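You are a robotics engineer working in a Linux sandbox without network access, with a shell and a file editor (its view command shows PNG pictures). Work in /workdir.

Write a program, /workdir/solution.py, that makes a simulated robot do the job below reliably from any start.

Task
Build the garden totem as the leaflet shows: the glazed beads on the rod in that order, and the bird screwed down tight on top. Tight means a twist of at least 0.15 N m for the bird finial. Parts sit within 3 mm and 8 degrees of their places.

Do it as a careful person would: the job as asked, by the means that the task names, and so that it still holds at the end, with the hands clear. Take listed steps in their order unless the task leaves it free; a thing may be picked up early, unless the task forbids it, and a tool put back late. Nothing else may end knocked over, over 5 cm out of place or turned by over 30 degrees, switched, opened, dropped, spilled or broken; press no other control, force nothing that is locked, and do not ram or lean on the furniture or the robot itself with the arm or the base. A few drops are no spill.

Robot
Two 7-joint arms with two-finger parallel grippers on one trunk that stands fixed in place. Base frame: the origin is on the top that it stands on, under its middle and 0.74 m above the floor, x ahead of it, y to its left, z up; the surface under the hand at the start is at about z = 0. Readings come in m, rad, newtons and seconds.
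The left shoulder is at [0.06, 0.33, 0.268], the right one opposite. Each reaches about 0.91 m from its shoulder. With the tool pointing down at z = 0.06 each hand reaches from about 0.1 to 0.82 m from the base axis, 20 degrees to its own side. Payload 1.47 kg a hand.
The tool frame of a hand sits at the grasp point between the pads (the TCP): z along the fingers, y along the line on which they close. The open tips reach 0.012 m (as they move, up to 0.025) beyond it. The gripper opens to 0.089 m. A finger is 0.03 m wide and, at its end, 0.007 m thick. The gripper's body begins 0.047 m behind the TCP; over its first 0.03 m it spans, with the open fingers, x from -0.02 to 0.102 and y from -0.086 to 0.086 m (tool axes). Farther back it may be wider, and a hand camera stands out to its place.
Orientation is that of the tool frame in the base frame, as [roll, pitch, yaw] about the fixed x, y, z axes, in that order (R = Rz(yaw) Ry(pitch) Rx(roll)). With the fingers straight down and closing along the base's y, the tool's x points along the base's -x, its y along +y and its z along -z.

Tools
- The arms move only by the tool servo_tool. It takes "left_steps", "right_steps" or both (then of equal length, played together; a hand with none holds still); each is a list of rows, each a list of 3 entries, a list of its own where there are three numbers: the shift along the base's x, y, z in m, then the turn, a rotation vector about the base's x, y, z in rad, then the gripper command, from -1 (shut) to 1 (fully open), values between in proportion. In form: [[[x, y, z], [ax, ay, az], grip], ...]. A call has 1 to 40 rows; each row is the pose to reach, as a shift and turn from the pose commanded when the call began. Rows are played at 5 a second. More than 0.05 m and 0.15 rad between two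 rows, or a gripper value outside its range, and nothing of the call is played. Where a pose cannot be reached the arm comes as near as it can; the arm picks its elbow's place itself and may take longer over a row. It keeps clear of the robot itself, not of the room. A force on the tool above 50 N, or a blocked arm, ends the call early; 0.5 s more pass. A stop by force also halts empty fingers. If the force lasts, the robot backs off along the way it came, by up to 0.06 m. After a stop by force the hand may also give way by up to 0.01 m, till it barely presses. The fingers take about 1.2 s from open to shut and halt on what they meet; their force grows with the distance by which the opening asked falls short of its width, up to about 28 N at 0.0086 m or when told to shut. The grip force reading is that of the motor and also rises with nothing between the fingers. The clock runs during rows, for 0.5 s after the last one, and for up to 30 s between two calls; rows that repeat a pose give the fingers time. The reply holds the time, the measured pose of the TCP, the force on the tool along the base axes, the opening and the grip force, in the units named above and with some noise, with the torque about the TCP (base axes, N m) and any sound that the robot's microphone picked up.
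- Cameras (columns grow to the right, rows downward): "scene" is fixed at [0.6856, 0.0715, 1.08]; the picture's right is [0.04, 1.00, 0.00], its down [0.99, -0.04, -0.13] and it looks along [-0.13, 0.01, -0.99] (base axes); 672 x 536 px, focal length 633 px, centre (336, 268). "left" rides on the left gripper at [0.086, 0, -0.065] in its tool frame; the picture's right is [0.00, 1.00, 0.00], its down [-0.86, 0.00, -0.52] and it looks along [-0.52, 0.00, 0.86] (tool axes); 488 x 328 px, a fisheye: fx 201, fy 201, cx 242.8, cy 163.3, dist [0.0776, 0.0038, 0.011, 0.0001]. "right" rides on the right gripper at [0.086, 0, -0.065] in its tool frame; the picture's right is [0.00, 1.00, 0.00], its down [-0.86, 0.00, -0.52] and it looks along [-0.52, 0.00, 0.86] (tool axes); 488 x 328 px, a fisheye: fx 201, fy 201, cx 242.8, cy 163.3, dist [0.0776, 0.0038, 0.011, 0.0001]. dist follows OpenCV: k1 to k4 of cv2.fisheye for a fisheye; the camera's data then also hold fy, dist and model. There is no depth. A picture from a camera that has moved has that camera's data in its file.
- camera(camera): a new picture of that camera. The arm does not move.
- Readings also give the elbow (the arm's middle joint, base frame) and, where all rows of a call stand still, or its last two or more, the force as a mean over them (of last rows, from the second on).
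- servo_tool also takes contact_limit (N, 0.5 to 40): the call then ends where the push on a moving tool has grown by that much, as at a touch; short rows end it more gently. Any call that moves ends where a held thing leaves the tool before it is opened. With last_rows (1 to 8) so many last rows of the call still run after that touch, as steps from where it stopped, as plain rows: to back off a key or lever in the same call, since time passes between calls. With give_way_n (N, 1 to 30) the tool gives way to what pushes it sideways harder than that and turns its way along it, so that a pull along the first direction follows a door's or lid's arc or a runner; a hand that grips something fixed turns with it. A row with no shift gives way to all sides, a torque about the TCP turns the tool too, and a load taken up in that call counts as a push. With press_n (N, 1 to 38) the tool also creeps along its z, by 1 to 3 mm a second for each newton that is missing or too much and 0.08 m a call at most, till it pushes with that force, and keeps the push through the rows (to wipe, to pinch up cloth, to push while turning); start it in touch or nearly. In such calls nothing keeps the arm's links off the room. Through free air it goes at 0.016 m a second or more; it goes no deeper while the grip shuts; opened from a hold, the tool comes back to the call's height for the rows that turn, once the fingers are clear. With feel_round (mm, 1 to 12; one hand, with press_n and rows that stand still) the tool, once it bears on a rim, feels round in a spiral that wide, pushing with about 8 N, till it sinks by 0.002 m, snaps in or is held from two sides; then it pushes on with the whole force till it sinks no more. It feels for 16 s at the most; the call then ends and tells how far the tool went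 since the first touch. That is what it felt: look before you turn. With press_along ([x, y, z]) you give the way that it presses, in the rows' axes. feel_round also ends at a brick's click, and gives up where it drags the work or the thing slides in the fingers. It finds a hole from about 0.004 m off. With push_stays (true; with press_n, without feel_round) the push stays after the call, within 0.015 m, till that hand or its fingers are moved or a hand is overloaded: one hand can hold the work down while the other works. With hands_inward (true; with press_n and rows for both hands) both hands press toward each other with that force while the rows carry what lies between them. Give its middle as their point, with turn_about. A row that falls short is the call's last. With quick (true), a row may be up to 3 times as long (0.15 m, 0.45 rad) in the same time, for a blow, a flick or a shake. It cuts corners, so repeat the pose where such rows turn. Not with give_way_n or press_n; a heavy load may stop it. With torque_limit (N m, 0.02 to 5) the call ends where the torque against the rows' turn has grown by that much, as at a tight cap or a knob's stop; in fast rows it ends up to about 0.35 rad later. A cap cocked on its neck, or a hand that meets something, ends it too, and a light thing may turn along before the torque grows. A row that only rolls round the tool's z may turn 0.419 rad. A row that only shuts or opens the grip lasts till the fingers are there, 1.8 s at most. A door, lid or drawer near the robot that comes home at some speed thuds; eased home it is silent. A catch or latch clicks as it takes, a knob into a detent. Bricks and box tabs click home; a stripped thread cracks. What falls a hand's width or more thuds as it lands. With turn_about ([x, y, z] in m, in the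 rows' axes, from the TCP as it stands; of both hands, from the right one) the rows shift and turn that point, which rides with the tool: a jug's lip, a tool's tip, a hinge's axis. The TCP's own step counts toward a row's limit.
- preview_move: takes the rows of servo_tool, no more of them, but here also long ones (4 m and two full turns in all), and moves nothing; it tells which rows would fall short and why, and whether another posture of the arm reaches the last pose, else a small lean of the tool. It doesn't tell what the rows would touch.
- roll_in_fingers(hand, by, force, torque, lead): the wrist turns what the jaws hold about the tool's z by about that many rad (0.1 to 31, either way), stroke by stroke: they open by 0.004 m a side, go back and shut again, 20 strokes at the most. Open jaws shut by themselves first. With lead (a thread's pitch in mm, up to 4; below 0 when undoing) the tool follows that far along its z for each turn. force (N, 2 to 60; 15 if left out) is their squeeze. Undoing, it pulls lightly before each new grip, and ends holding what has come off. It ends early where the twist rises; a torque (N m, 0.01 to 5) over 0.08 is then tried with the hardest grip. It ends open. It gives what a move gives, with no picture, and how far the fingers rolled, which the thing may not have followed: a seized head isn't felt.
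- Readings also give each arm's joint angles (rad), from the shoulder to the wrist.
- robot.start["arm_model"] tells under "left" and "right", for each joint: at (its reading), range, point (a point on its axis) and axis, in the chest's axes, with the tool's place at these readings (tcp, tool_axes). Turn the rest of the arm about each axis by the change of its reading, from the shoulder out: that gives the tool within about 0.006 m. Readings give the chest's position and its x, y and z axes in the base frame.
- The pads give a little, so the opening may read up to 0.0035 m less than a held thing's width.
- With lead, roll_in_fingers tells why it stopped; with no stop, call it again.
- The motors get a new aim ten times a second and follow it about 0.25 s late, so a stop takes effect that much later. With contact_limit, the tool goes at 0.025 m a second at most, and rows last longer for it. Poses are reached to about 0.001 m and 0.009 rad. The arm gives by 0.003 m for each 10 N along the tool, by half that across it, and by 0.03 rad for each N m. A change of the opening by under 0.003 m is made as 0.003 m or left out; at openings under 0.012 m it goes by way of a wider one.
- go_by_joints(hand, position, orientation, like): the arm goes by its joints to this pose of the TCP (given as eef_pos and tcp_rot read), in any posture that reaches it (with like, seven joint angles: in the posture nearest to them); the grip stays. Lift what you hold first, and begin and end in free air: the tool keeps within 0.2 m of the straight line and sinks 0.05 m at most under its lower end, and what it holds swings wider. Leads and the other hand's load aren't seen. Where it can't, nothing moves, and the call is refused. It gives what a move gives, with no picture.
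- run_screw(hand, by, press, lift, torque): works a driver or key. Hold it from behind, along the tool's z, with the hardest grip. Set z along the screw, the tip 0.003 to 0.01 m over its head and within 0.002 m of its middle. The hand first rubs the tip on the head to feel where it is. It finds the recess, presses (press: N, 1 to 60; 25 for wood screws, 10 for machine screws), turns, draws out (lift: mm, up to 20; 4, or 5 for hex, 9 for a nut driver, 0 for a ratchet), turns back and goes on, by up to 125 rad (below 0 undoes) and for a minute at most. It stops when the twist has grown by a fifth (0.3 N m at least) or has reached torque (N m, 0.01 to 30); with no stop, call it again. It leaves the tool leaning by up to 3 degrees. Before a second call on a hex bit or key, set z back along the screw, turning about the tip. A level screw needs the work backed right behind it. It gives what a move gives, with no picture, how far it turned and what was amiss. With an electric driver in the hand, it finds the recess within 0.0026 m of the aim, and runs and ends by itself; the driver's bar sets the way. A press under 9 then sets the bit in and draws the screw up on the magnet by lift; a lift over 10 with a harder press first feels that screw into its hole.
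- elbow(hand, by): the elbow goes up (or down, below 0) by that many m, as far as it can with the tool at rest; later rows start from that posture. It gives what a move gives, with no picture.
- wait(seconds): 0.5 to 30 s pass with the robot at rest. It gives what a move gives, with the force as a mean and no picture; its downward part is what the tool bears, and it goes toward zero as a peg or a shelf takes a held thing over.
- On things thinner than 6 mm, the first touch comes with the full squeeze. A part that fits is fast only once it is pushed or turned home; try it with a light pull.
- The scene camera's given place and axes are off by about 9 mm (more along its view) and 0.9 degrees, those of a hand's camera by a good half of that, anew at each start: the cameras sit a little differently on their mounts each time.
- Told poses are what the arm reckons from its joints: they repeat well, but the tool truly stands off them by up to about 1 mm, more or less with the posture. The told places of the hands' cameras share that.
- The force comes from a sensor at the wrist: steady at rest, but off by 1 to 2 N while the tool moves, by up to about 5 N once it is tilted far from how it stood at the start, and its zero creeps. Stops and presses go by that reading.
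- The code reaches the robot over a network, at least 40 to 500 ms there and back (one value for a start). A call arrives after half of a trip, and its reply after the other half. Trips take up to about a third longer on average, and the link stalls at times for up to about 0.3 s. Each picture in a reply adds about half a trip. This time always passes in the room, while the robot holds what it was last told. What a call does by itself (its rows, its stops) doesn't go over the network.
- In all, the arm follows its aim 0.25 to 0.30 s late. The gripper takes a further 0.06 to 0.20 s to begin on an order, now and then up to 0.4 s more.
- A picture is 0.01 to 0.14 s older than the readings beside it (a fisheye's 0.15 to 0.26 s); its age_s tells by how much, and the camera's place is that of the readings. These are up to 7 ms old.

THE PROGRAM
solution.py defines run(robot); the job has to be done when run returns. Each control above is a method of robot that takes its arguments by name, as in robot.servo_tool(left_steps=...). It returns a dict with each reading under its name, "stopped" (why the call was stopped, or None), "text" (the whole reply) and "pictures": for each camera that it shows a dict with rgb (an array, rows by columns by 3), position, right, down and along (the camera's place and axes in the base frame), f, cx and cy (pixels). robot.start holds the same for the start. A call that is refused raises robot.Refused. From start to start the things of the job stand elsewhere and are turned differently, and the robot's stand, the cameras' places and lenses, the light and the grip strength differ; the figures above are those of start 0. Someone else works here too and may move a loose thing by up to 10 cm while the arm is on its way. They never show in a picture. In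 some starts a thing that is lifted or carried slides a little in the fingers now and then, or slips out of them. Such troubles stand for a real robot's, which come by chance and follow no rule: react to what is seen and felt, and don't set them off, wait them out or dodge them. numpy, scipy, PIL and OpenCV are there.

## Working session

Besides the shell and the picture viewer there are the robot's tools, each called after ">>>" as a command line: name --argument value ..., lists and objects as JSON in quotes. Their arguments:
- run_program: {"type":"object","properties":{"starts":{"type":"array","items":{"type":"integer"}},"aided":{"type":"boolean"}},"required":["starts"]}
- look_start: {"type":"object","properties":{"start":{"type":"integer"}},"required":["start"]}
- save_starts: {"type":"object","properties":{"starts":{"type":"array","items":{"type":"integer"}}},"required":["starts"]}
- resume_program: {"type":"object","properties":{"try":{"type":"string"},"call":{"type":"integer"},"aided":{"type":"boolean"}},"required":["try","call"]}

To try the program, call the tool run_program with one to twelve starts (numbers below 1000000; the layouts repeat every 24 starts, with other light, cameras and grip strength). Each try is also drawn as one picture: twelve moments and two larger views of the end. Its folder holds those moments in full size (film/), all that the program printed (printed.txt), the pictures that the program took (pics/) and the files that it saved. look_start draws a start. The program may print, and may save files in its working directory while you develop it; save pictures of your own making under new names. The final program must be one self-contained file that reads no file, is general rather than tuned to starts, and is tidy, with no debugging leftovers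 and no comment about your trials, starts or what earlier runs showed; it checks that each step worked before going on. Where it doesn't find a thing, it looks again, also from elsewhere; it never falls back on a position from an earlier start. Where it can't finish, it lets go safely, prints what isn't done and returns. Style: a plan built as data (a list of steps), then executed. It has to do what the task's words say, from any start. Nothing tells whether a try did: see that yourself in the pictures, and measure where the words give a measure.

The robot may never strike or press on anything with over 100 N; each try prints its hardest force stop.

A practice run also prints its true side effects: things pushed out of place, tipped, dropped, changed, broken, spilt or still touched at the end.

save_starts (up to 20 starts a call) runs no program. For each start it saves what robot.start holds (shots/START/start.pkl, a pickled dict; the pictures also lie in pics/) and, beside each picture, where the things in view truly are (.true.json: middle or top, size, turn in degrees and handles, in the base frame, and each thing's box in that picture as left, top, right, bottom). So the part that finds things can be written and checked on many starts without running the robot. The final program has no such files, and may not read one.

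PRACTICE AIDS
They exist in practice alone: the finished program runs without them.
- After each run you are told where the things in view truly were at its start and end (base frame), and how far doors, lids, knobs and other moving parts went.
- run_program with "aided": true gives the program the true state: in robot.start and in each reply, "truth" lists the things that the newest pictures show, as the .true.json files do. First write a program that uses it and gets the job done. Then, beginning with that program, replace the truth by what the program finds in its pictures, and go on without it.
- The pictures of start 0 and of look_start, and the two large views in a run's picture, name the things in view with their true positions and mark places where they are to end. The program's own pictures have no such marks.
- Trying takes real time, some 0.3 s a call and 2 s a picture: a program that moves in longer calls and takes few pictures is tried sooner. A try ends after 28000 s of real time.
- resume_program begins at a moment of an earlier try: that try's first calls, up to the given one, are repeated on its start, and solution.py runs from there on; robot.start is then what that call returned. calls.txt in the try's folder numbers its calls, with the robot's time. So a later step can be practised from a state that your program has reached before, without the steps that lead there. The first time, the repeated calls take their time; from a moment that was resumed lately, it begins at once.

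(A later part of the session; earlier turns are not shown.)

>>> run_program --starts '[204,205,206,207,208,209,210,211,212,213,214,215]'

```text
start 204: the program ran to its end; ended at 754 s after 384 calls; force stops 0; side effects: none; picture: runs/032_start204/film.png
truly, at the start (base frame, m): ribbed drum bead middle [0.693, 0.076, 0.031], turned 67.0 degrees; disc bead middle [0.714, 0.297, 0.02], turned 93.0 degrees; ball bead middle [0.584, 0.069, 0.032], turned 13.0 degrees; fluted bead middle [0.415, 0.149, 0.021], turned -88.0 degrees; cone bead middle [0.424, 0.223, 0.029], turned 17.0 degrees; barrel bead middle [0.489, 0.303, 0.025], turned 63.0 degrees; bird finial middle [0.22, 0.165, 0.014], turned -81.0 degrees; garden totem leaflet middle [0.542, -0.122, 0.133], turned -171.0 degrees; totem foot middle [0.56, 0.185, 0.12], turned 180.0 degrees; totem ware board middle [0.56, 0.205, 0.006], turned 180.0 degrees
truly, at the end (base frame, m): ribbed drum bead middle [0.561, 0.185, 0.063], turned 68.0 degrees; disc bead middle [0.562, 0.185, 0.09], turned 93.0 degrees; ball bead middle [0.561, 0.185, 0.118], turned 58.0 degrees; fluted bead middle [0.561, 0.184, 0.147], turned -134.0 degrees; cone bead middle [0.562, 0.184, 0.172], turned 32.0 degrees; barrel bead middle [0.562, 0.185, 0.202], turned 107.0 degrees; bird finial middle [0.561, 0.184, 0.242], turned 71.0 degrees; garden totem leaflet middle [0.542, -0.122, 0.133], turned -171.0 degrees
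The totem is built and the bird is tight.

start 205: the program ran to its end; ended at 908 s after 425 calls; force stops 0; side effects: none; picture: runs/032_start205/film.png
truly, at the start (base frame, m): ribbed drum bead middle [0.113, 0.133, 0.019], turned -38.0 degrees; disc bead middle [0.78, 0.327, 0.017], turned -56.0 degrees; ball bead middle [0.618, 0.295, 0.032], turned -165.0 degrees; fluted bead middle [0.525, 0.341, 0.021], turned -141.0 degrees; cone bead middle [0.229, 0.15, 0.029], turned 73.0 degrees; barrel bead middle [0.5, 0.037, 0.017], turned 169.0 degrees; bird finial middle [0.397, 0.356, 0.021], turned -40.0 degrees; garden totem leaflet middle [0.448, -0.123, 0.133], turned 175.0 degrees; totem foot middle [0.46, 0.185, 0.12], turned -180.0 degrees; totem ware board middle [0.46, 0.205, 0.006], turned -180.0 degrees; lozenge bead middle [0.705, 0.135, 0.029], turned -180.0 degrees
truly, at the end (base frame, m): ribbed drum bead middle [0.462, 0.185, 0.063], turned -98.0 degrees; disc bead middle [0.462, 0.185, 0.09], turned 3.0 degrees; ball bead middle [0.462, 0.186, 0.118], turned -154.0 degrees; fluted bead middle [0.462, 0.186, 0.147], turned 146.0 degrees; cone bead middle [0.462, 0.185, 0.172], turned 164.0 degrees; barrel bead middle [0.462, 0.185, 0.202], turned -32.0 degrees; bird finial middle [0.461, 0.185, 0.242], turned 47.0 degrees; garden totem leaflet middle [0.448, -0.123, 0.133], turned 175.0 degrees
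The totem is built and the bird is tight.

start 206: the program ran to its end; ended at 877 s after 424 calls; force stops 0; side effects: none; picture: runs/032_start206/film.png
truly, at the start (base frame, m): ribbed drum bead middle [0.647, -0.091, 0.031], turned 69.0 degrees; disc bead middle [0.17, -0.274, 0.02], turned 173.0 degrees; ball bead middle [0.448, -0.322, 0.032], turned -158.0 degrees; fluted bead middle [0.701, -0.355, 0.017], turned 78.0 degrees; cone bead middle [0.539, -0.363, 0.023], turned 156.0 degrees; barrel bead middle [0.372, -0.327, 0.025], turned -132.0 degrees; bird finial middle [0.767, -0.118, 0.017], turned -75.0 degrees; garden totem leaflet middle [0.433, 0.126, 0.133], turned -6.0 degrees; lozenge bead middle [0.195, -0.135, 0.029], turned 0.0 degrees; totem foot middle [0.44, -0.185, 0.12], turned 0.0 degrees; totem ware board middle [0.44, -0.205, 0.006], turned 0.0 degrees
truly, at the end (base frame, m): ribbed drum bead middle [0.441, -0.186, 0.063], turned 84.0 degrees; disc bead middle [0.441, -0.186, 0.09], turned 172.0 degrees; ball bead middle [0.441, -0.186, 0.118], turned -158.0 degrees; fluted bead middle [0.441, -0.186, 0.147], turned 125.0 degrees; cone bead middle [0.441, -0.186, 0.172], turned -170.0 degrees; barrel bead middle [0.441, -0.186, 0.202], turned -162.0 degrees; bird finial middle [0.441, -0.186, 0.242], turned -170.0 degrees; garden totem leaflet middle [0.433, 0.126, 0.133], turned -6.0 degrees
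The totem is built and the bird is tight.

start 207: the program ran to its end; ended at 875 s after 435 calls; force stops 0; side effects: none; picture: runs/032_start207/film.png
truly, at the start (base frame, m): ribbed drum bead middle [0.7, 0.08, 0.031], turned 133.0 degrees; disc bead middle [0.7, 0.197, 0.02], turned -145.0 degrees; ball bead middle [0.739, 0.368, 0.02], turned -72.0 degrees; fluted bead middle [0.342, 0.314, 0.021], turned -122.0 degrees; cone bead middle [0.528, 0.367, 0.023], turned -21.0 degrees; barrel bead middle [0.819, 0.329, 0.025], turned -72.0 degrees; bird finial middle [0.305, 0.184, 0.026], turned 91.0 degrees; garden totem leaflet middle [0.594, -0.112, 0.133], turned -169.0 degrees; totem foot middle [0.56, 0.185, 0.12], turned 180.0 degrees; totem ware board middle [0.56, 0.205, 0.006], turned 180.0 degrees
truly, at the end (base frame, m): ribbed drum bead middle [0.561, 0.184, 0.063], turned -179.0 degrees; disc bead middle [0.561, 0.185, 0.09], turned 80.0 degrees; ball bead middle [0.562, 0.185, 0.118], turned -87.0 degrees; fluted bead middle [0.561, 0.185, 0.147], turned 163.0 degrees; cone bead middle [0.562, 0.185, 0.172], turned -73.0 degrees; barrel bead middle [0.561, 0.185, 0.202], turned -48.0 degrees; bird finial middle [0.561, 0.185, 0.242], turned 27.0 degrees; garden totem leaflet middle [0.594, -0.112, 0.133], turned -169.0 degrees
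Trouble in the step 'put the disc bead on the rod': the disc has slipped out of the fingers
The totem is built and the bird is tight.

start 208: the program ran to its end; ended at 819 s after 426 calls; force stops 0; side effects: none; picture: runs/032_start208/film.png
truly, at the start (base frame, m): ribbed drum bead middle [0.58, 0.05, 0.031], turned -10.0 degrees; disc bead middle [0.361, -0.162, 0.02], turned -144.0 degrees; ball bead middle [0.502, -0.167, 0.032], turned 91.0 degrees; fluted bead middle [0.593, 0.238, 0.021], turned -173.0 degrees; cone bead middle [0.617, -0.082, 0.022], turned 121.0 degrees; barrel bead middle [0.577, -0.376, 0.013], turned 99.0 degrees; bird finial middle [0.456, 0.161, 0.026], turned -3.0 degrees; lozenge bead middle [0.385, -0.255, 0.029], turned 90.0 degrees; garden totem leaflet middle [0.193, 0.004, 0.133], turned 88.0 degrees; totem foot middle [0.435, -0.01, 0.12], turned 90.0 degrees; totem ware board middle [0.455, -0.01, 0.006], turned 90.0 degrees
truly, at the end (base frame, m): ribbed drum bead middle [0.436, -0.01, 0.063], turned -25.0 degrees; disc bead middle [0.436, -0.009, 0.09], turned -115.0 degrees; ball bead middle [0.437, -0.01, 0.118], turned 136.0 degrees; fluted bead middle [0.436, -0.009, 0.147], turned 140.0 degrees; cone bead middle [0.435, -0.009, 0.172], turned -143.0 degrees; barrel bead middle [0.436, -0.01, 0.202], turned 39.0 degrees; bird finial middle [0.435, -0.01, 0.242], turned 65.0 degrees
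The totem is built and the bird is tight.

start 209: the program ran to its end; ended at 850 s after 432 calls; force stops 0; side effects: none; picture: runs/032_start209/film.png
truly, at the start (base frame, m): ribbed drum bead middle [0.35, 0.146, 0.031], turned -168.0 degrees; disc bead middle [0.586, -0.205, 0.02], turned -135.0 degrees; ball bead middle [0.35, -0.173, 0.032], turned -177.0 degrees; fluted bead middle [0.613, -0.017, 0.016], turned 153.0 degrees; cone bead middle [0.345, 0.291, 0.029], turned -33.0 degrees; barrel bead middle [0.562, -0.094, 0.025], turned 176.0 degrees; bird finial middle [0.464, 0.277, 0.026], turned 71.0 degrees; lozenge bead middle [0.385, -0.255, 0.029], turned 90.0 degrees; garden totem leaflet middle [0.176, 0.032, 0.133], turned 91.0 degrees
truly, at the end (base frame, m): ribbed drum bead middle [0.435, -0.009, 0.063], turned -113.0 degrees; disc bead middle [0.435, -0.009, 0.09], turned 149.0 degrees; ball bead middle [0.435, -0.01, 0.118], turned 121.0 degrees; fluted bead middle [0.435, -0.009, 0.147], turned -146.0 degrees; cone bead middle [0.435, -0.009, 0.172], turned -141.0 degrees; barrel bead middle [0.436, -0.009, 0.202], turned 161.0 degrees; bird finial middle [0.436, -0.009, 0.242], turned 173.0 degrees
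Trouble in the step 'screw the bird down tight': the left arm was stopped (left hand): the held thing left the tool; the commanded pose is now the measured one
The totem is built and the bird is tight.

start 210: the program ran to its end; ended at 873 s after 431 calls; force stops 0; side effects: none; picture: runs/032_start210/film.png
truly, at the start (base frame, m): ribbed drum bead middle [0.337, 0.246, 0.031], turned -60.0 degrees; disc bead middle [0.545, -0.197, 0.02], turned 10.0 degrees; ball bead middle [0.316, -0.076, 0.032], turned 145.0 degrees; fluted bead middle [0.591, 0.205, 0.021], turned -45.0 degrees; cone bead middle [0.576, 0.118, 0.029], turned 50.0 degrees; barrel bead middle [0.565, -0.075, 0.025], turned -145.0 degrees; bird finial middle [0.292, 0.378, 0.015], turned 153.0 degrees; lozenge bead middle [0.385, -0.155, 0.029], turned 90.0 degrees; totem foot middle [0.435, 0.09, 0.12], turned 90.0 degrees
truly, at the end (base frame, m): ribbed drum bead middle [0.436, 0.09, 0.063], turned -6.0 degrees; disc bead middle [0.436, 0.09, 0.09], turned -50.0 degrees; ball bead middle [0.435, 0.09, 0.118], turned 118.0 degrees; fluted bead middle [0.436, 0.09, 0.147], turned -13.0 degrees; cone bead middle [0.436, 0.09, 0.172], turned 16.0 degrees; barrel bead middle [0.436, 0.091, 0.202], turned -83.0 degrees; bird finial middle [0.435, 0.091, 0.242], turned -50.0 degrees
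Trouble in the step 'put the cone bead on the rod': the cone has slipped out of the fingers
The totem is built and the bird is tight.

start 211: the program ran to its end; ended at 752 s after 395 calls; force stops 0; side effects: none; picture: runs/032_start211/film.png
truly, at the start (base frame, m): ribbed drum bead middle [0.444, 0.365, 0.026], turned -96.0 degrees; disc bead middle [0.826, 0.349, 0.019], turned -126.0 degrees; ball bead middle [0.683, 0.081, 0.032], turned 116.0 degrees; fluted bead middle [0.294, 0.237, 0.021], turned -74.0 degrees; cone bead middle [0.598, 0.337, 0.029], turned -89.0 degrees; barrel bead middle [0.756, 0.215, 0.025], turned -49.0 degrees; bird finial middle [0.322, 0.308, 0.026], turned -15.0 degrees; garden totem leaflet middle [0.581, -0.111, 0.133], turned -174.0 degrees; totem foot middle [0.56, 0.185, 0.12], turned -180.0 degrees; totem ware board middle [0.56, 0.205, 0.006], turned -180.0 degrees
truly, at the end (base frame, m): ribbed drum bead middle [0.561, 0.185, 0.063], turned -140.0 degrees; disc bead middle [0.561, 0.185, 0.09], turned -117.0 degrees; ball bead middle [0.562, 0.185, 0.118], turned 160.0 degrees; fluted bead middle [0.561, 0.185, 0.147], turned 1.0 degrees; cone bead middle [0.561, 0.185, 0.172], turned -61.0 degrees; barrel bead middle [0.562, 0.185, 0.202], turned -80.0 degrees; bird finial middle [0.561, 0.185, 0.242], turned 26.0 degrees; garden totem leaflet middle [0.581, -0.111, 0.133], turned -174.0 degrees
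The totem is built and the bird is tight.

start 212: the program ran to its end; ended at 788 s after 400 calls; force stops 0; side effects: none; picture: runs/032_start212/film.png
truly, at the start (base frame, m): ribbed drum bead middle [0.297, 0.184, 0.031], turned 29.0 degrees; disc bead middle [0.833, 0.293, 0.016], turned -27.0 degrees; ball bead middle [0.675, 0.162, 0.032], turned -95.0 degrees; fluted bead middle [0.268, 0.379, 0.021], turned -66.0 degrees; cone bead middle [0.462, 0.421, 0.022], turned 178.0 degrees; barrel bead middle [0.648, 0.361, 0.025], turned 77.0 degrees; bird finial middle [0.183, 0.13, 0.015], turned 147.0 degrees; garden totem leaflet middle [0.449, -0.058, 0.133], turned -179.0 degrees; totem foot middle [0.51, 0.235, 0.12], turned -180.0 degrees; totem ware board middle [0.51, 0.255, 0.006], turned -180.0 degrees
truly, at the end (base frame, m): ribbed drum bead middle [0.51, 0.234, 0.063], turned 88.0 degrees; disc bead middle [0.51, 0.235, 0.09], turned 46.0 degrees; ball bead middle [0.511, 0.236, 0.118], turned -95.0 degrees; fluted bead middle [0.512, 0.235, 0.147], turned -4.0 degrees; cone bead middle [0.512, 0.235, 0.172], turned 160.0 degrees; barrel bead middle [0.511, 0.235, 0.202], turned 41.0 degrees; bird finial middle [0.511, 0.235, 0.242], turned 44.0 degrees; garden totem leaflet middle [0.449, -0.058, 0.133], turned -179.0 degrees
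Trouble in the step 'put the disc bead on the rod': the disc has slipped out of the fingers
The totem is built and the bird is tight.

start 213: the program ran to its end; ended at 868 s after 414 calls; force stops 0; side effects: none; picture: runs/032_start213/film.png
truly, at the start (base frame, m): ribbed drum bead middle [0.551, 0.322, 0.031], turned -7.0 degrees; disc bead middle [0.334, -0.04, 0.02], turned -8.0 degrees; ball bead middle [0.57, 0.051, 0.032], turned 42.0 degrees; fluted bead middle [0.426, 0.364, 0.021], turned -114.0 degrees; cone bead middle [0.431, -0.034, 0.029], turned 29.0 degrees; barrel bead middle [0.552, 0.13, 0.025], turned 160.0 degrees; bird finial middle [0.621, 0.226, 0.015], turned -29.0 degrees; lozenge bead middle [0.385, -0.155, 0.029], turned 90.0 degrees; garden totem leaflet middle [0.181, 0.033, 0.133], turned 91.0 degrees; totem foot middle [0.435, 0.09, 0.12], turned 90.0 degrees; totem ware board middle [0.455, 0.09, 0.006], turned 90.0 degrees
truly, at the end (base frame, m): ribbed drum bead middle [0.437, 0.09, 0.063], turned 22.0 degrees; disc bead middle [0.436, 0.091, 0.09], turned -39.0 degrees; ball bead middle [0.436, 0.091, 0.118], turned 27.0 degrees; fluted bead middle [0.437, 0.091, 0.147], turned 169.0 degrees; cone bead middle [0.437, 0.09, 0.172], turned 27.0 degrees; barrel bead middle [0.437, 0.09, 0.202], turned 130.0 degrees; bird finial middle [0.436, 0.09, 0.242], turned 96.0 degrees
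The totem is built and the bird is tight.

start 214: the program ran to its end; ended at 817 s after 398 calls; force stops 0; side effects: none; picture: runs/032_start214/film.png
truly, at the start (base frame, m): ribbed drum bead middle [0.336, 0.241, 0.031], turned 54.0 degrees; disc bead middle [0.491, -0.174, 0.02], turned -55.0 degrees; ball bead middle [0.594, 0.116, 0.032], turned -109.0 degrees; fluted bead middle [0.589, 0.344, 0.021], turned -130.0 degrees; cone bead middle [0.543, 0.237, 0.029], turned 9.0 degrees; barrel bead middle [0.613, 0.052, 0.013], turned -118.0 degrees; bird finial middle [0.331, 0.379, 0.026], turned -180.0 degrees; totem foot middle [0.435, 0.09, 0.12], turned 90.0 degrees; totem ware board middle [0.455, 0.09, 0.006], turned 90.0 degrees; garden totem leaflet middle [0.167, 0.011, 0.133], turned 88.0 degrees; lozenge bead middle [0.385, -0.155, 0.029], turned 90.0 degrees
truly, at the end (base frame, m): ribbed drum bead middle [0.436, 0.091, 0.063], turned -66.0 degrees; disc bead middle [0.435, 0.091, 0.09], turned -70.0 degrees; ball bead middle [0.436, 0.091, 0.118], turned -129.0 degrees; fluted bead middle [0.436, 0.091, 0.147], turned -117.0 degrees; cone bead middle [0.436, 0.09, 0.172], turned -21.0 degrees; barrel bead middle [0.436, 0.091, 0.202], turned -117.0 degrees; bird finial middle [0.435, 0.091, 0.242], turned -81.0 degrees
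The totem is built and the bird is tight.

start 215: the program ran to its end; ended at 883 s after 466 calls; force stops 0; side effects: none; picture: runs/032_start215/film.png
truly, at the start (base frame, m): ribbed drum bead middle [0.523, 0.234, 0.031], turned 94.0 degrees; disc bead middle [0.534, -0.338, 0.015], turned 17.0 degrees; ball bead middle [0.322, -0.154, 0.032], turned -63.0 degrees; fluted bead middle [0.298, 0.248, 0.016], turned -24.0 degrees; cone bead middle [0.607, -0.014, 0.025], turned 145.0 degrees; barrel bead middle [0.287, -0.05, 0.017], turned -77.0 degrees; bird finial middle [0.624, 0.222, 0.014], turned 65.0 degrees; lozenge bead middle [0.385, -0.255, 0.029], turned 90.0 degrees; totem foot middle [0.435, -0.01, 0.12], turned 90.0 degrees; garden totem leaflet middle [0.168, -0.023, 0.133], turned 92.0 degrees; totem ware board middle [0.455, -0.01, 0.006], turned 90.0 degrees
truly, at the end (base frame, m): ribbed drum bead middle [0.436, -0.008, 0.063], turned 109.0 degrees; disc bead middle [0.437, -0.008, 0.09], turned -117.0 degrees; ball bead middle [0.436, -0.008, 0.118], turned -133.0 degrees; fluted bead middle [0.436, -0.007, 0.147], turned 156.0 degrees; cone bead middle [0.436, -0.008, 0.172], turned -121.0 degrees; barrel bead middle [0.436, -0.008, 0.202], turned 131.0 degrees; bird finial middle [0.436, -0.008, 0.242], turned 112.0 degrees
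Trouble in the step 'put the ball bead on the rod': the ball has slipped out of the fingers
Trouble in the step 'put the ball bead on the rod': the ball has slipped out of the fingers
The totem is built and the bird is tight.
```

View /workdir/runs/032_start215/film.png

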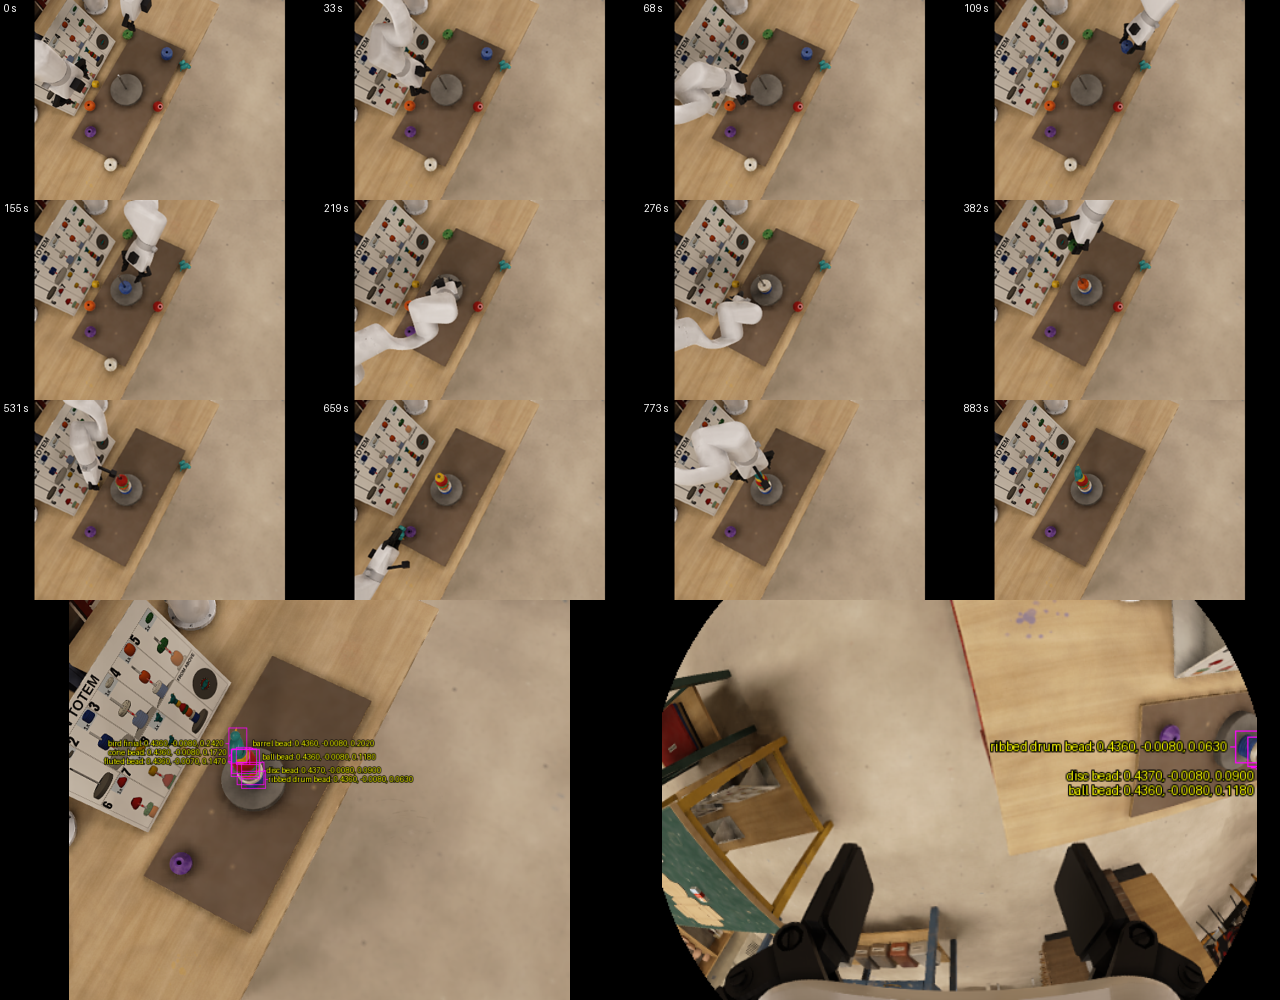

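```bash
cd /workdir && ls runs/032_start215 runs/032_start215/film; tail -22 runs/032_start215/calls.txt | cut -c1-260; grep -h "## roll" runs/031_start197/log.txt | cut -c1-200
```

```text
runs/032_start215:
calls.txt
film
film.png
pics
printed.txt
solution.py

runs/032_start215/film:
00_0s.png
01_33s.png
02_68s.png
03_109s.png
04_155s.png
05_219s.png
06_276s.png
07_382s.png
08_531s.png
09_659s.png
10_773s.png
11_883s.png
444 851.0 s servo_tool
445 852.2 s servo_tool
446 853.5 s servo_tool
447 854.8 s servo_tool
448 856.0 s servo_tool
449 857.3 s servo_tool
450 858.5 s servo_tool
451 859.8 s servo_tool
452 861.1 s servo_tool
453 862.3 s servo_tool
454 863.6 s servo_tool
455 865.9 s servo_tool
456 870.5 s servo_tool
457 871.9 s go_by_joints
458 873.2 s go_by_joints
459 874.3 s servo_tool
460 874.4 s camera
461 877.2 s go_by_joints
462 878.2 s servo_tool
463 878.4 s camera
464 881.5 s go_by_joints
465 883.3 s go_by_joints
## roll 2.81 [([0.435, -0.11, 0.12], 90.0, 0), ([0.435, -0.11, 0.249], -42.0, 0)] True [ 0.4354 -0.1093  0.2654] [1.7, -2.3, 0.1, -0.07, -0.02, 0.03]
## roll 3.14 [([0.435, -0.11, 0.12], 90.0, 0), ([0.435, -0.11, 0.248], 138.0, 0)] True [ 0.435  -0.1089  0.264 ] [0.1, 0.5, -0.2, -0.07, 0.06, -0.01]
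## roll 3.14 [([0.435, -0.11, 0.12], 90.0, 0), ([0.435, -0.11, 0.248], -42.0, 0)] True [ 0.4349 -0.1088  0.2644] [0.5, 0.5, -0.3, -0.04, 0.06, -0.02]
## roll 3.14 [([0.435, -0.11, 0.12], 90.0, 0), ([0.435, -0.11, 0.247], 138.0, 0)] True [ 0.4351 -0.1089  0.2637] [0.8, 0.3, 0.0, -0.06, 0.11, -0.01]
## roll 3.14 [([0.435, -0.11, 0.12], 90.0, 0), ([0.435, -0.11, 0.247], -42.0, 0)] True [ 0.4351 -0.1091  0.2631] [1.1, 0.8, 0.2, -0.22, 0.24, 0.0]
## roll 3.14 [([0.435, -0.11, 0.12], 90.0, 0), ([0.435, -0.11, 0.246], 138.0, 0)] True [ 0.4353 -0.1089  0.2625] [-0.5, -0.4, -0.1, 0.14, -0.1, 0.0]
## roll 3.14 [([0.435, -0.11, 0.12], 90.0, 0), ([0.435, -0.11, 0.245], -42.0, 0)] True [ 0.4352 -0.1091  0.2614] [2.3, -1.3, 0.0, -0.27, 0.17, 0.02]
## roll 3.14 [([0.435, -0.11, 0.12], 90.0, 0), ([0.435, -0.11, 0.245], 138.0, 0)] True [ 0.435  -0.1088  0.2604] [-0.1, 0.1, -0.1, 0.13, -0.07, -0.02]
## roll 3.14 [([0.435, -0.11, 0.12], 90.0, 0), ([0.435, -0.11, 0.244], -42.0, 0)] True [ 0.4352 -0.109   0.2597] [-0.5, -0.4, -0.1, 0.15, -0.1, -0.02]
## roll 3.14 [([0.435, -0.11, 0.12], 90.0, 0), ([0.435, -0.11, 0.243], 138.0, 0)] True [ 0.4352 -0.1091  0.2598] [0.3, 0.1, 0.1, -0.05, 0.06, -0.01]
## roll 3.14 [([0.435, -0.11, 0.12], 90.0, 0), ([0.435, -0.11, 0.243], -42.0, 0)] True [ 0.4349 -0.1088  0.2593] [-0.9, 2.3, 0.2, -0.02, 0.16, 0.0]
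## roll 3.14 [([0.435, -0.11, 0.12], 90.0, 0), ([0.435, -0.11, 0.242], 138.0, 0)] True [ 0.4348 -0.1087  0.2587] [-1.7, 1.9, 0.1, -0.02, 0.07, 0.01]
## roll 3.14 [([0.435, -0.11, 0.12], 90.0, 0), ([0.435, -0.11, 0.242], 100.0, 0)] True [ 0.4354 -0.1095  0.2586] [0.0, -0.4, 0.1, -0.01, 0.12, -0.1]
## roll 0.05 [([0.435, -0.11, 0.12], 90.0, 0), ([0.435, -0.11, 0.242], 98.0, 0)] True [ 0.4356 -0.1094  0.2585] [-6.0, -5.6, 16.9, -0.11, 0.19, 0.19]
## roll 0.05 [([0.435, -0.11, 0.12], 90.0, 0), ([0.435, -0.11, 0.242], 96.0, 0)] True [ 0.4356 -0.1094  0.2584] [-5.0, -4.5, 14.8, -0.12, 0.23, 0.2]
## roll 0.05 [([0.435, -0.11, 0.12], 90.0, 0), ([0.436, -0.11, 0.242], 95.0, 0)] True [ 0.4357 -0.1091  0.258 ] [-5.5, -5.3, 14.4, -0.06, 0.25, 0.16]
## roll 0.05 [([0.435, -0.11, 0.12], 90.0, 0), ([0.436, -0.11, 0.242], 94.0, 0)] True [ 0.4356 -0.109   0.2576] [-2.6, -3.1, 12.6, -0.03, 0.16, 0.19]
## roll 0.05 [([0.435, -0.11, 0.12], 90.0, 0), ([0.436, -0.11, 0.242], 94.0, 0)] True [ 0.4355 -0.1089  0.2567] [-3.1, -3.2, 13.8, -0.03, 0.14, 0.13]
## roll 0.05 [([0.436, -0.11, 0.12], 90.0, 0), ([0.436, -0.11, 0.242], 93.0, 0)] True [ 0.4354 -0.1087  0.2563] [-4.6, -3.2, 14.5, -0.04, 0.17, 0.13]
## roll 0.05 [([0.436, -0.11, 0.12], 90.0, 0), ([0.436, -0.11, 0.242], 91.0, 0)] True [ 0.4354 -0.1087  0.2559] [-5.0, -2.4, 13.2, -0.01, 0.11, 0.25]
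## roll 0.05 [([0.436, -0.109, 0.12], 90.0, 0), ([0.436, -0.11, 0.242], 89.0, 0)] True [ 0.4354 -0.1085  0.2555] [-5.9, -2.2, 14.1, -0.07, 0.08, 0.21]
## roll 0.05 [([0.436, -0.109, 0.12], 90.0, 0), ([0.436, -0.11, 0.242], 87.0, 0)] True [ 0.4357 -0.1082  0.2555] [-5.5, -2.4, 13.8, -0.05, 0.07, 0.28]
## roll 0.05 [([0.436, -0.109, 0.12], 90.0, 0), ([0.436, -0.11, 0.242], 85.0, 0)] True [ 0.4358 -0.1081  0.2553] [-5.8, -2.5, 15.1, -0.07, 0.04, 0.3]
## roll 0.05 [([0.436, -0.109, 0.12], 90.0, 0), ([0.436, -0.11, 0.242], 82.0, 0)] True [ 0.4358 -0.108   0.2552] [-4.3, -2.4, 13.3, -0.11, 0.05, 0.32]
## roll 0.05 [([0.436, -0.109, 0.12], 90.0, 0), ([0.436, -0.11, 0.242], 80.0, 0)] True [ 0.4359 -0.1079  0.255 ] [-4.4, -2.4, 13.3, -0.09, 0.06, 0.39]
```

```bash
cd /workdir && cmp solution.py dev/final_v1.py && echo same && wc -l solution.py && python -m py_compile solution.py && grep -nE "open\(|truth|pickle|imread|imwrite|np\.load|np\.save|start [0-9]|trial" solution.py; ls -d */ ; ls tries 2>/dev/null | tail -14
```

```text
same
1893 solution.py
__pycache__/
dev/
pics/
runs/
shots/
src/
start0/
view/
```

```bash
cd /workdir && cat src/80_job.py
```

```text
# ---------------------------------------------------------------- the steps of the job

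PITCH, THREAD = 1.25 * MM, 8.5 * MM         # the thread's pitch and length
TIGHT = 0.15                        # N m
# Where the rod is tried for the hole, one place after the other: along the fingers and across them.
TRIALS = np.array([(0, 0), (3, 0), (-3, 0), (0, 2.5), (0, -2.5), (6, 0), (-6, 0),
                   (3, 3), (-3, -3), (3, -3), (-3, 3)]) * MM


class Job:
    """The steps that the plan is made of. Each checks its result and raises Trouble if it has not worked."""

    def __init__(self, robot):
        self.robot, self.room, readings = robot, Room(), dict(robot.start)
        left, right = self.arms = [Arm(robot, name, self.room, readings) for name in ("left", "right")]
        left.other, right.other = right, left
        self.scout = Scout(robot, self.room, self.arms)

    # ---- picking up and putting down

    def close_on(self, arm, name, grasp):
        """Slide the open fingers round a part and shut them."""
        arm.width, arm.way_out = grasp.width, [arm.pose]
        arm.ease(grasp.tool)
        arm.set_gap(0)
        if abs(arm.gap - grasp.width) > 0.005:
            raise Trouble(f"the fingers did not close on the {name} as expected")
        arm.load, arm.held = name, grasp.held.shifted((grasp.tool.p - arm.pose.p) @ arm.pose.R * [1, 0, 1])

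    def take(self, arm, name, grasps):
        """Pick a loose part up by the best of some grasps."""
        costs, postures = arm.best_postures([grasp.way() for grasp in grasps])
        costs[arm.free_room(postures) < 0.005] = np.inf
        grasp = grasps[arm.travel(postures, costs + [grasp.cost for grasp in grasps])]
        arm.set_gap(grasp.width + 2 * SLACK)
        view = arm.view()
        self.scout.note_parts([view])
        fit = Fit(SHAPES[name], grasp.part, [view], [MM, MM, MM, 0, 0, 0], (5, 2.5))
        moved = fit.quality < 0.25 or np.linalg.norm(fit.pose.p - grasp.part.p) > 0.008
        if moved or not clear_grasps(arm, name, [grasp]):
            raise Trouble(f"the {name} or its neighbours do not lie as they did")
        self.room.loose[name] = grasp.part
        self.close_on(arm, name, grasp)
        arm.withdraw()
        arm.check_hold()

    def take_by_any(self, name, grasps_for):
        """Pick a part up with whichever arm can; gives that arm, or None."""
        for arm in self.scout.arms_for(self.room.loose[name].p):
            try:
                arm.other.park()
                self.take(arm, name, grasps_for(arm))
                return arm
            except OutOfReach:
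                continue

    def put_down(self, arm):
        """Stand the held part on a free spot of the board."""
        name = arm.load
        arm.other.park()
        ways, postures, costs = resting_ways(arm, self.room.loose[name])
        above, down = ways[arm.travel(postures, costs)]
        arm.way_out = [above]
        arm.ease(down.shifted(0.03 * UP))
        arm.slide(down.shifted(-0.006 * UP), step=0.002, contact_limit=3)
        self.room.loose[name] = arm.pose @ arm.held
        arm.let_go(above)

    def move_aside(self, name):
        """Bring a part that lies awkwardly to a better place."""
        arm = self.take_by_any(name, lambda arm: clear_grasps(arm, name, all_grasps(name, self.room.loose[name])))
        if arm is None:
            raise Trouble(f"neither hand can get at the {name}")
        self.put_down(arm)

    def hand_over(self, giver):
        """Pass the bird, held by its socket, to the other hand, which takes it by its body."""
        taker = giver.other
        giver.travel(*meeting_postures(giver))
        ways = taking_ways(giver.pose @ giver.held)
        _, facing, tool = taker.begin(ways, np.where(way_room(taker, ways) > 0.5 * TRAVEL_ROOM, 0, np.inf))
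        taker.set_gap(0.05)
        views = [taker.view()]
        taker.slide(facing)
        views.append(taker.view())
        giver.check_hold()
        guesses = [giver.pose @ Pose([0, 0, 0], turn([0, pivot, 0])) @ giver.held for pivot in (0, -0.35, 0.35)]
        fit = max((Fit(SHAPES["bird"], guess, views, [0.005] * 3 + [0.15] * 3, (14, 8, 4, 2.5)) for guess in guesses),
                  key=lambda fit: fit.quality)
        if fit.worst < 0.45:
            raise Trouble("the bird is not to be made out in the fingers")
        grasp = max(body_grasps(fit.pose), key=lambda grasp: grasp.tool.R[:, 0] @ tool.R[:, 0])
        taker.slide(grasp.tool.backed(0.08))
        self.close_on(taker, "bird", grasp)
        taker.way_out = []
        giver.let_go(giver.pose.backed(0.12))
        taker.check_hold()
        giver.park()

    def fetch(self, name):
        """Get a part into a hand so that it can go on the rod; gives the arm."""
        for _ in range(4):
            pose = self.scout.locate(name)
            arm = self.take_by_any(name, lambda arm: useful_grasps(arm, name, pose))
            if arm is None:
                self.move_aside(name)
            elif name != "bird" or pose.tilt <= STANDING:
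                return arm
            else:
                self.hand_over(arm)
                if reaches_rod(arm.other):
                    return arm.other
                self.put_down(arm.other)
        raise Trouble(f"there is no grasp of the {name} that suits the rod")

    # ---- at the rod

    def face_rod(self, arm):
        """Bring the held part near the rod and see where the foot stands; gives the way onto the rod."""
        way = arm.begin(*rod_ways(arm, arm.load, arm.held, arm.width))
        if self.scout.sight_foot(arm.view()):
            return way
        self.scout.seek_foot(arm)
        return arm.begin(*rod_ways(arm, arm.load, arm.held, arm.width))

    def set_on_rod(self, arm, depth):
        """Get the rod at least `depth` deep into the held part's hole; gives the wrench in free air.

        Touches on both sides of the hole tell the level of the rod's top. Where the rod then meets the hole's rim,
        it pushes the part toward the middle, and the hand follows.
        """
        name, way = arm.load, self.face_rod(arm)
        hover = Pose(over_rod(self.room, name), way[1].R @ arm.held.R) @ arm.held.inverse()
        across, expected, touches = hover.R[:, 1], hover.p[2] - HOVER, []
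        arm.way_out = [hover, way[0]]
        arm.ease(hover)
        idle = arm.wrench
        for aside in (0.008, -0.008):
            arm.step_over(hover.shifted(aside * across), max(touches, default=expected + 0.005) + 0.005)
            if arm.feel_down(expected - 0.008, idle, MM, 3):
                touches.append(arm.pose.p[2])
            arm.check_hold()
        if not touches:
            raise Trouble(f"the {name} does not meet the rod")
        top = max(touches)
        arm.held = arm.held.shifted((expected - top) * UP @ hover.R)
        for along, aside in TRIALS:
            arm.step_over(hover.shifted(along * np.cross(UP, across) + aside * across), top + 0.003)
            for _ in range(5):
                arm.feel_down(top - depth - 0.003, idle, MM, 3)
                arm.check_hold()
                if arm.pose.p[2] < top - depth:
                    return idle
                if arm.pose.p[2] > top - 1.5 * MM and not arm.side_push(idle).any():
                    break
        raise Trouble(f"the {name} does not go onto the rod")

    def lower(self, arm, idle):
        """Slide the held bead down the rod to its seat and let it go."""
        name = arm.load
        seated = self.room.seat(name)[2] - (arm.pose.R @ arm.held.p)[2]
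        for _ in range(int((arm.pose.p[2] - seated) / 0.02) + 12):
            if arm.holds and arm.pose.p[2] > seated + 0.002:
                arm.feel_down(max(arm.pose.p[2] - 0.02, seated - MM), idle, 0.005, 6)
        if arm.holds and arm.pose.p[2] > seated + 0.01:
            raise Trouble(f"the {name} sticks on the rod")
        self.room.stack.append(name)
        arm.let_go(arm.pose.backed(0.08))

    def confirm(self, name, views=()):
        """The pose of a part on the rod. It counts as being there till it has been seen somewhere else."""
        scout = self.scout
        fit = views and scout.on_rod(name, views) or scout.see_on_rod(name)
        if not fit:
            scout.seek_foot(scout.arms_for(self.room.foot.p)[0])
            fit = scout.see_on_rod(name)
        if not fit:
            scout.locate(name)
            self.room.stack.remove(name)
            raise Trouble(f"the {name} is not on the rod")
        self.room.loose.pop(name, None)
        return fit.pose

    def grip_on_rod(self, bird):
        """Bring a hand's open fingers round the bird where it sits, in line with the rod; gives the arm."""
        seat = self.room.seat("bird")
        place = seat + np.clip(bird.p[2] - seat[2], 0, THREAD) * UP
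        grasps = body_grasps(Pose(place, swing(bird.axis, UP) @ bird.R))
        for arm in self.scout.arms_for(seat):
            with suppress(OutOfReach):
                arm.other.park()
                above, tool = arm.begin([grasp.way() for grasp in grasps])
                arm.set_gap(OPEN)
                arm.width, arm.way_out = OPEN, [above]
                arm.ease(tool)
                return arm
        raise Trouble("neither hand can get at the bird on the rod")

    def run_down(self, arm):
        """Turn the bird on, stroke by stroke, till the twist rises; the fingers are left shut on it.

        The hand sinks with the thread. The bird draws it toward the rod's axis, and the next grip is taken there.
        """
        lowest = body_grasps(Pose(self.room.seat("bird")))[0].tool.p[2]
        place = arm.pose.p
        place[2] = np.clip(place[2], lowest, lowest + THREAD)
        for _ in range(22):
            arm.set_gap(OPEN)
            wrist = arm.chain.wrist_sense * arm.q[6]
            back = np.pi * np.floor((wrist + 2.6) / np.pi)
            arm.roll(-back)
            arm.step_over(Pose(place, swing(arm.pose.axis, -UP) @ arm.pose.R), place[2])
            arm.set_gap(0)
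            if abs(arm.gap - BODY_WIDTH) > 0.006:
                raise Trouble("the fingers did not close on the bird as expected")
            gripped, angle = arm.pose.p, min(np.pi, 1.6 - wrist + back)
            sink = min(place[2] - lowest, PITCH * angle / (2 * np.pi))
            if arm.roll(angle, sink + 0.5 * MM, torque_limit=0.1):
                return
            place = np.r_[(gripped + arm.pose.p)[:2] / 2, place[2] - sink]
        raise Trouble("the bird turns without coming to a stop")

    def tighten(self, arm):
        """Run the bird down and pull it up to twice the twist that counts as tight.

        For the last part the hand presses down on the totem, so that the foot does not turn along.
        """
        arm.set_gap(OPEN)
        idle, twist = arm.wrench, 0.0
        self.run_down(arm)
        for _ in range(20):
            arm.roll(0.05, press_n=15, push_stays=True)
            twist = max(twist, (arm.wrench - idle)[1, 2])
            if twist > 2 * TIGHT:
                break
        arm.roll(0.0, press_n=2)
        arm.withdraw()
        if twist < 1.3 * TIGHT:
            raise Trouble(f"the bird takes a twist of only {twist:.2f} N m")

    # ---- the steps

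    def thread(self, name):
        views = []
        if name not in self.room.stack:
            arm = self.fetch(name)
            self.lower(arm, self.set_on_rod(arm, 0.005))
            views = [arm.view()]
        self.confirm(name, views)

    def screw_on_bird(self):
        if "bird" in self.room.stack:
            arm = self.grip_on_rod(self.confirm("bird"))
        else:
            arm = self.fetch("bird")
            idle = self.set_on_rod(arm, 0.0032)
            for _ in range(2):
                arm.feel_down(arm.pose.p[2] - 0.003, idle, MM, 6)
            self.room.stack.append("bird")
            arm.load, arm.width, arm.way_out = None, OPEN, [arm.pose.backed(0.075)]
        self.tighten(arm)
        if self.confirm("bird").p[2] > self.room.seat("bird")[2] + 0.003:
            raise Trouble("the bird sits too high")

    def clear_hands(self):
        for arm in self.arms:
            arm.park()

    def tidy(self):
        """Bring both hands into free air and empty them. A part that has fallen is sought under the hand."""
        for arm in self.arms:
            if arm.load:
                arm.rest(6)
            if arm.load and not arm.holds:
                below = (arm.pose @ arm.held).p * [1, 1, 0]
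                self.room.loose[arm.load] = Pose(below + 0.027 * UP)
                if np.linalg.norm(below - self.room.foot.p) < 0.015:
                    self.room.stack.append(arm.load)
                arm.load = None
            arm.withdraw()
        for arm in self.arms:
            if arm.load:
                self.put_down(arm)


# ---------------------------------------------------------------- the plan

BEADS = ["drum", "disc", "ball", "fluted", "cone", "barrel"]        # as the leaflet shows them, from the foot up
ATTEMPTS = 10


def build_plan(job):
    """The job as a list of steps: what each is for, its action and the action's arguments."""
    return ([("find the foot and the parts", job.scout.survey)]
            + [(f"put the {name} bead on the rod", job.thread, name) for name in BEADS]
            + [("screw the bird down tight", job.screw_on_bird), ("take the hands away", job.clear_hands)])


def carry_out(job, purpose, action, *arguments):
    """Try a step till it has worked; tells whether it has."""
    for _ in range(ATTEMPTS):
        try:
            job.tidy()
            action(*arguments)
            return True
        except (Trouble, job.robot.Refused) as trouble:
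            print(f"Trouble in the step '{purpose}': {trouble}")
    return False


def run(robot):
    job = Job(robot)
    plan = build_plan(job)
    while plan and carry_out(job, *plan[0]):
        plan.pop(0)
    if plan and job.room.leaflet:
        carry_out(job, *plan[-1])
    for purpose, *_ in plan[:-1] or plan:
        print(f"Not done: {purpose}")
    if not plan:
        print("The totem is built and the bird is tight.")
```

```bash
cd /workdir && ls runs | tail -14 && ls runs/032_start215 && for d in runs/032_*; do echo "== $d"; cat $d/printed.txt; done; cat dev/t_moved.py; python dev/t_moved.py 032
```

```text
031_start202
031_start203
032_start204
032_start205
032_start206
032_start207
032_start208
032_start209
032_start210
032_start211
032_start212
032_start213
032_start214
032_start215
calls.txt
film
film.png
pics
printed.txt
solution.py
== runs/032_start204
The totem is built and the bird is tight.
== runs/032_start205
The totem is built and the bird is tight.
== runs/032_start206
The totem is built and the bird is tight.
== runs/032_start207
Trouble in the step 'put the disc bead on the rod': the disc has slipped out of the fingers
The totem is built and the bird is tight.
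== runs/032_start208
The totem is built and the bird is tight.
== runs/032_start209
Trouble in the step 'screw the bird down tight': the left arm was stopped (left hand): the held thing left the tool; the commanded pose is now the measured one
The totem is built and the bird is tight.
== runs/032_start210
Trouble in the step 'put the cone bead on the rod': the cone has slipped out of the fingers
The totem is built and the bird is tight.
== runs/032_start211
The totem is built and the bird is tight.
== runs/032_start212
Trouble in the step 'put the disc bead on the rod': the disc has slipped out of the fingers
The totem is built and the bird is tight.
== runs/032_start213
The totem is built and the bird is tight.
== runs/032_start214
The totem is built and the bird is tight.
== runs/032_start215
Trouble in the step 'put the ball bead on the rod': the ball has slipped out of the fingers
Trouble in the step 'put the ball bead on the rod': the ball has slipped out of the fingers
The totem is built and the bird is tight.
import sys,pickle,glob,numpy as np
for f in sorted(glob.glob(f'runs/{sys.argv[1]}*/log.pkl')):
    log,T,calls,S=pickle.load(open(f,'rb')); out=f.split('/')[1]
    for n in('leaflet','foot','lozenge','board'):
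        a=next(e[4][n] for e in log if n in e[4]); b=T[n]
        d=np.linalg.norm(np.subtract(a['centre'],b['centre']))*1e3; y=(b['yaw']-a['yaw']+180)%360-180
        if d>0.5 or abs(y)>0.5: out+=f' | {n} {d:.0f} mm {y:.0f} deg'
    print(out)
```

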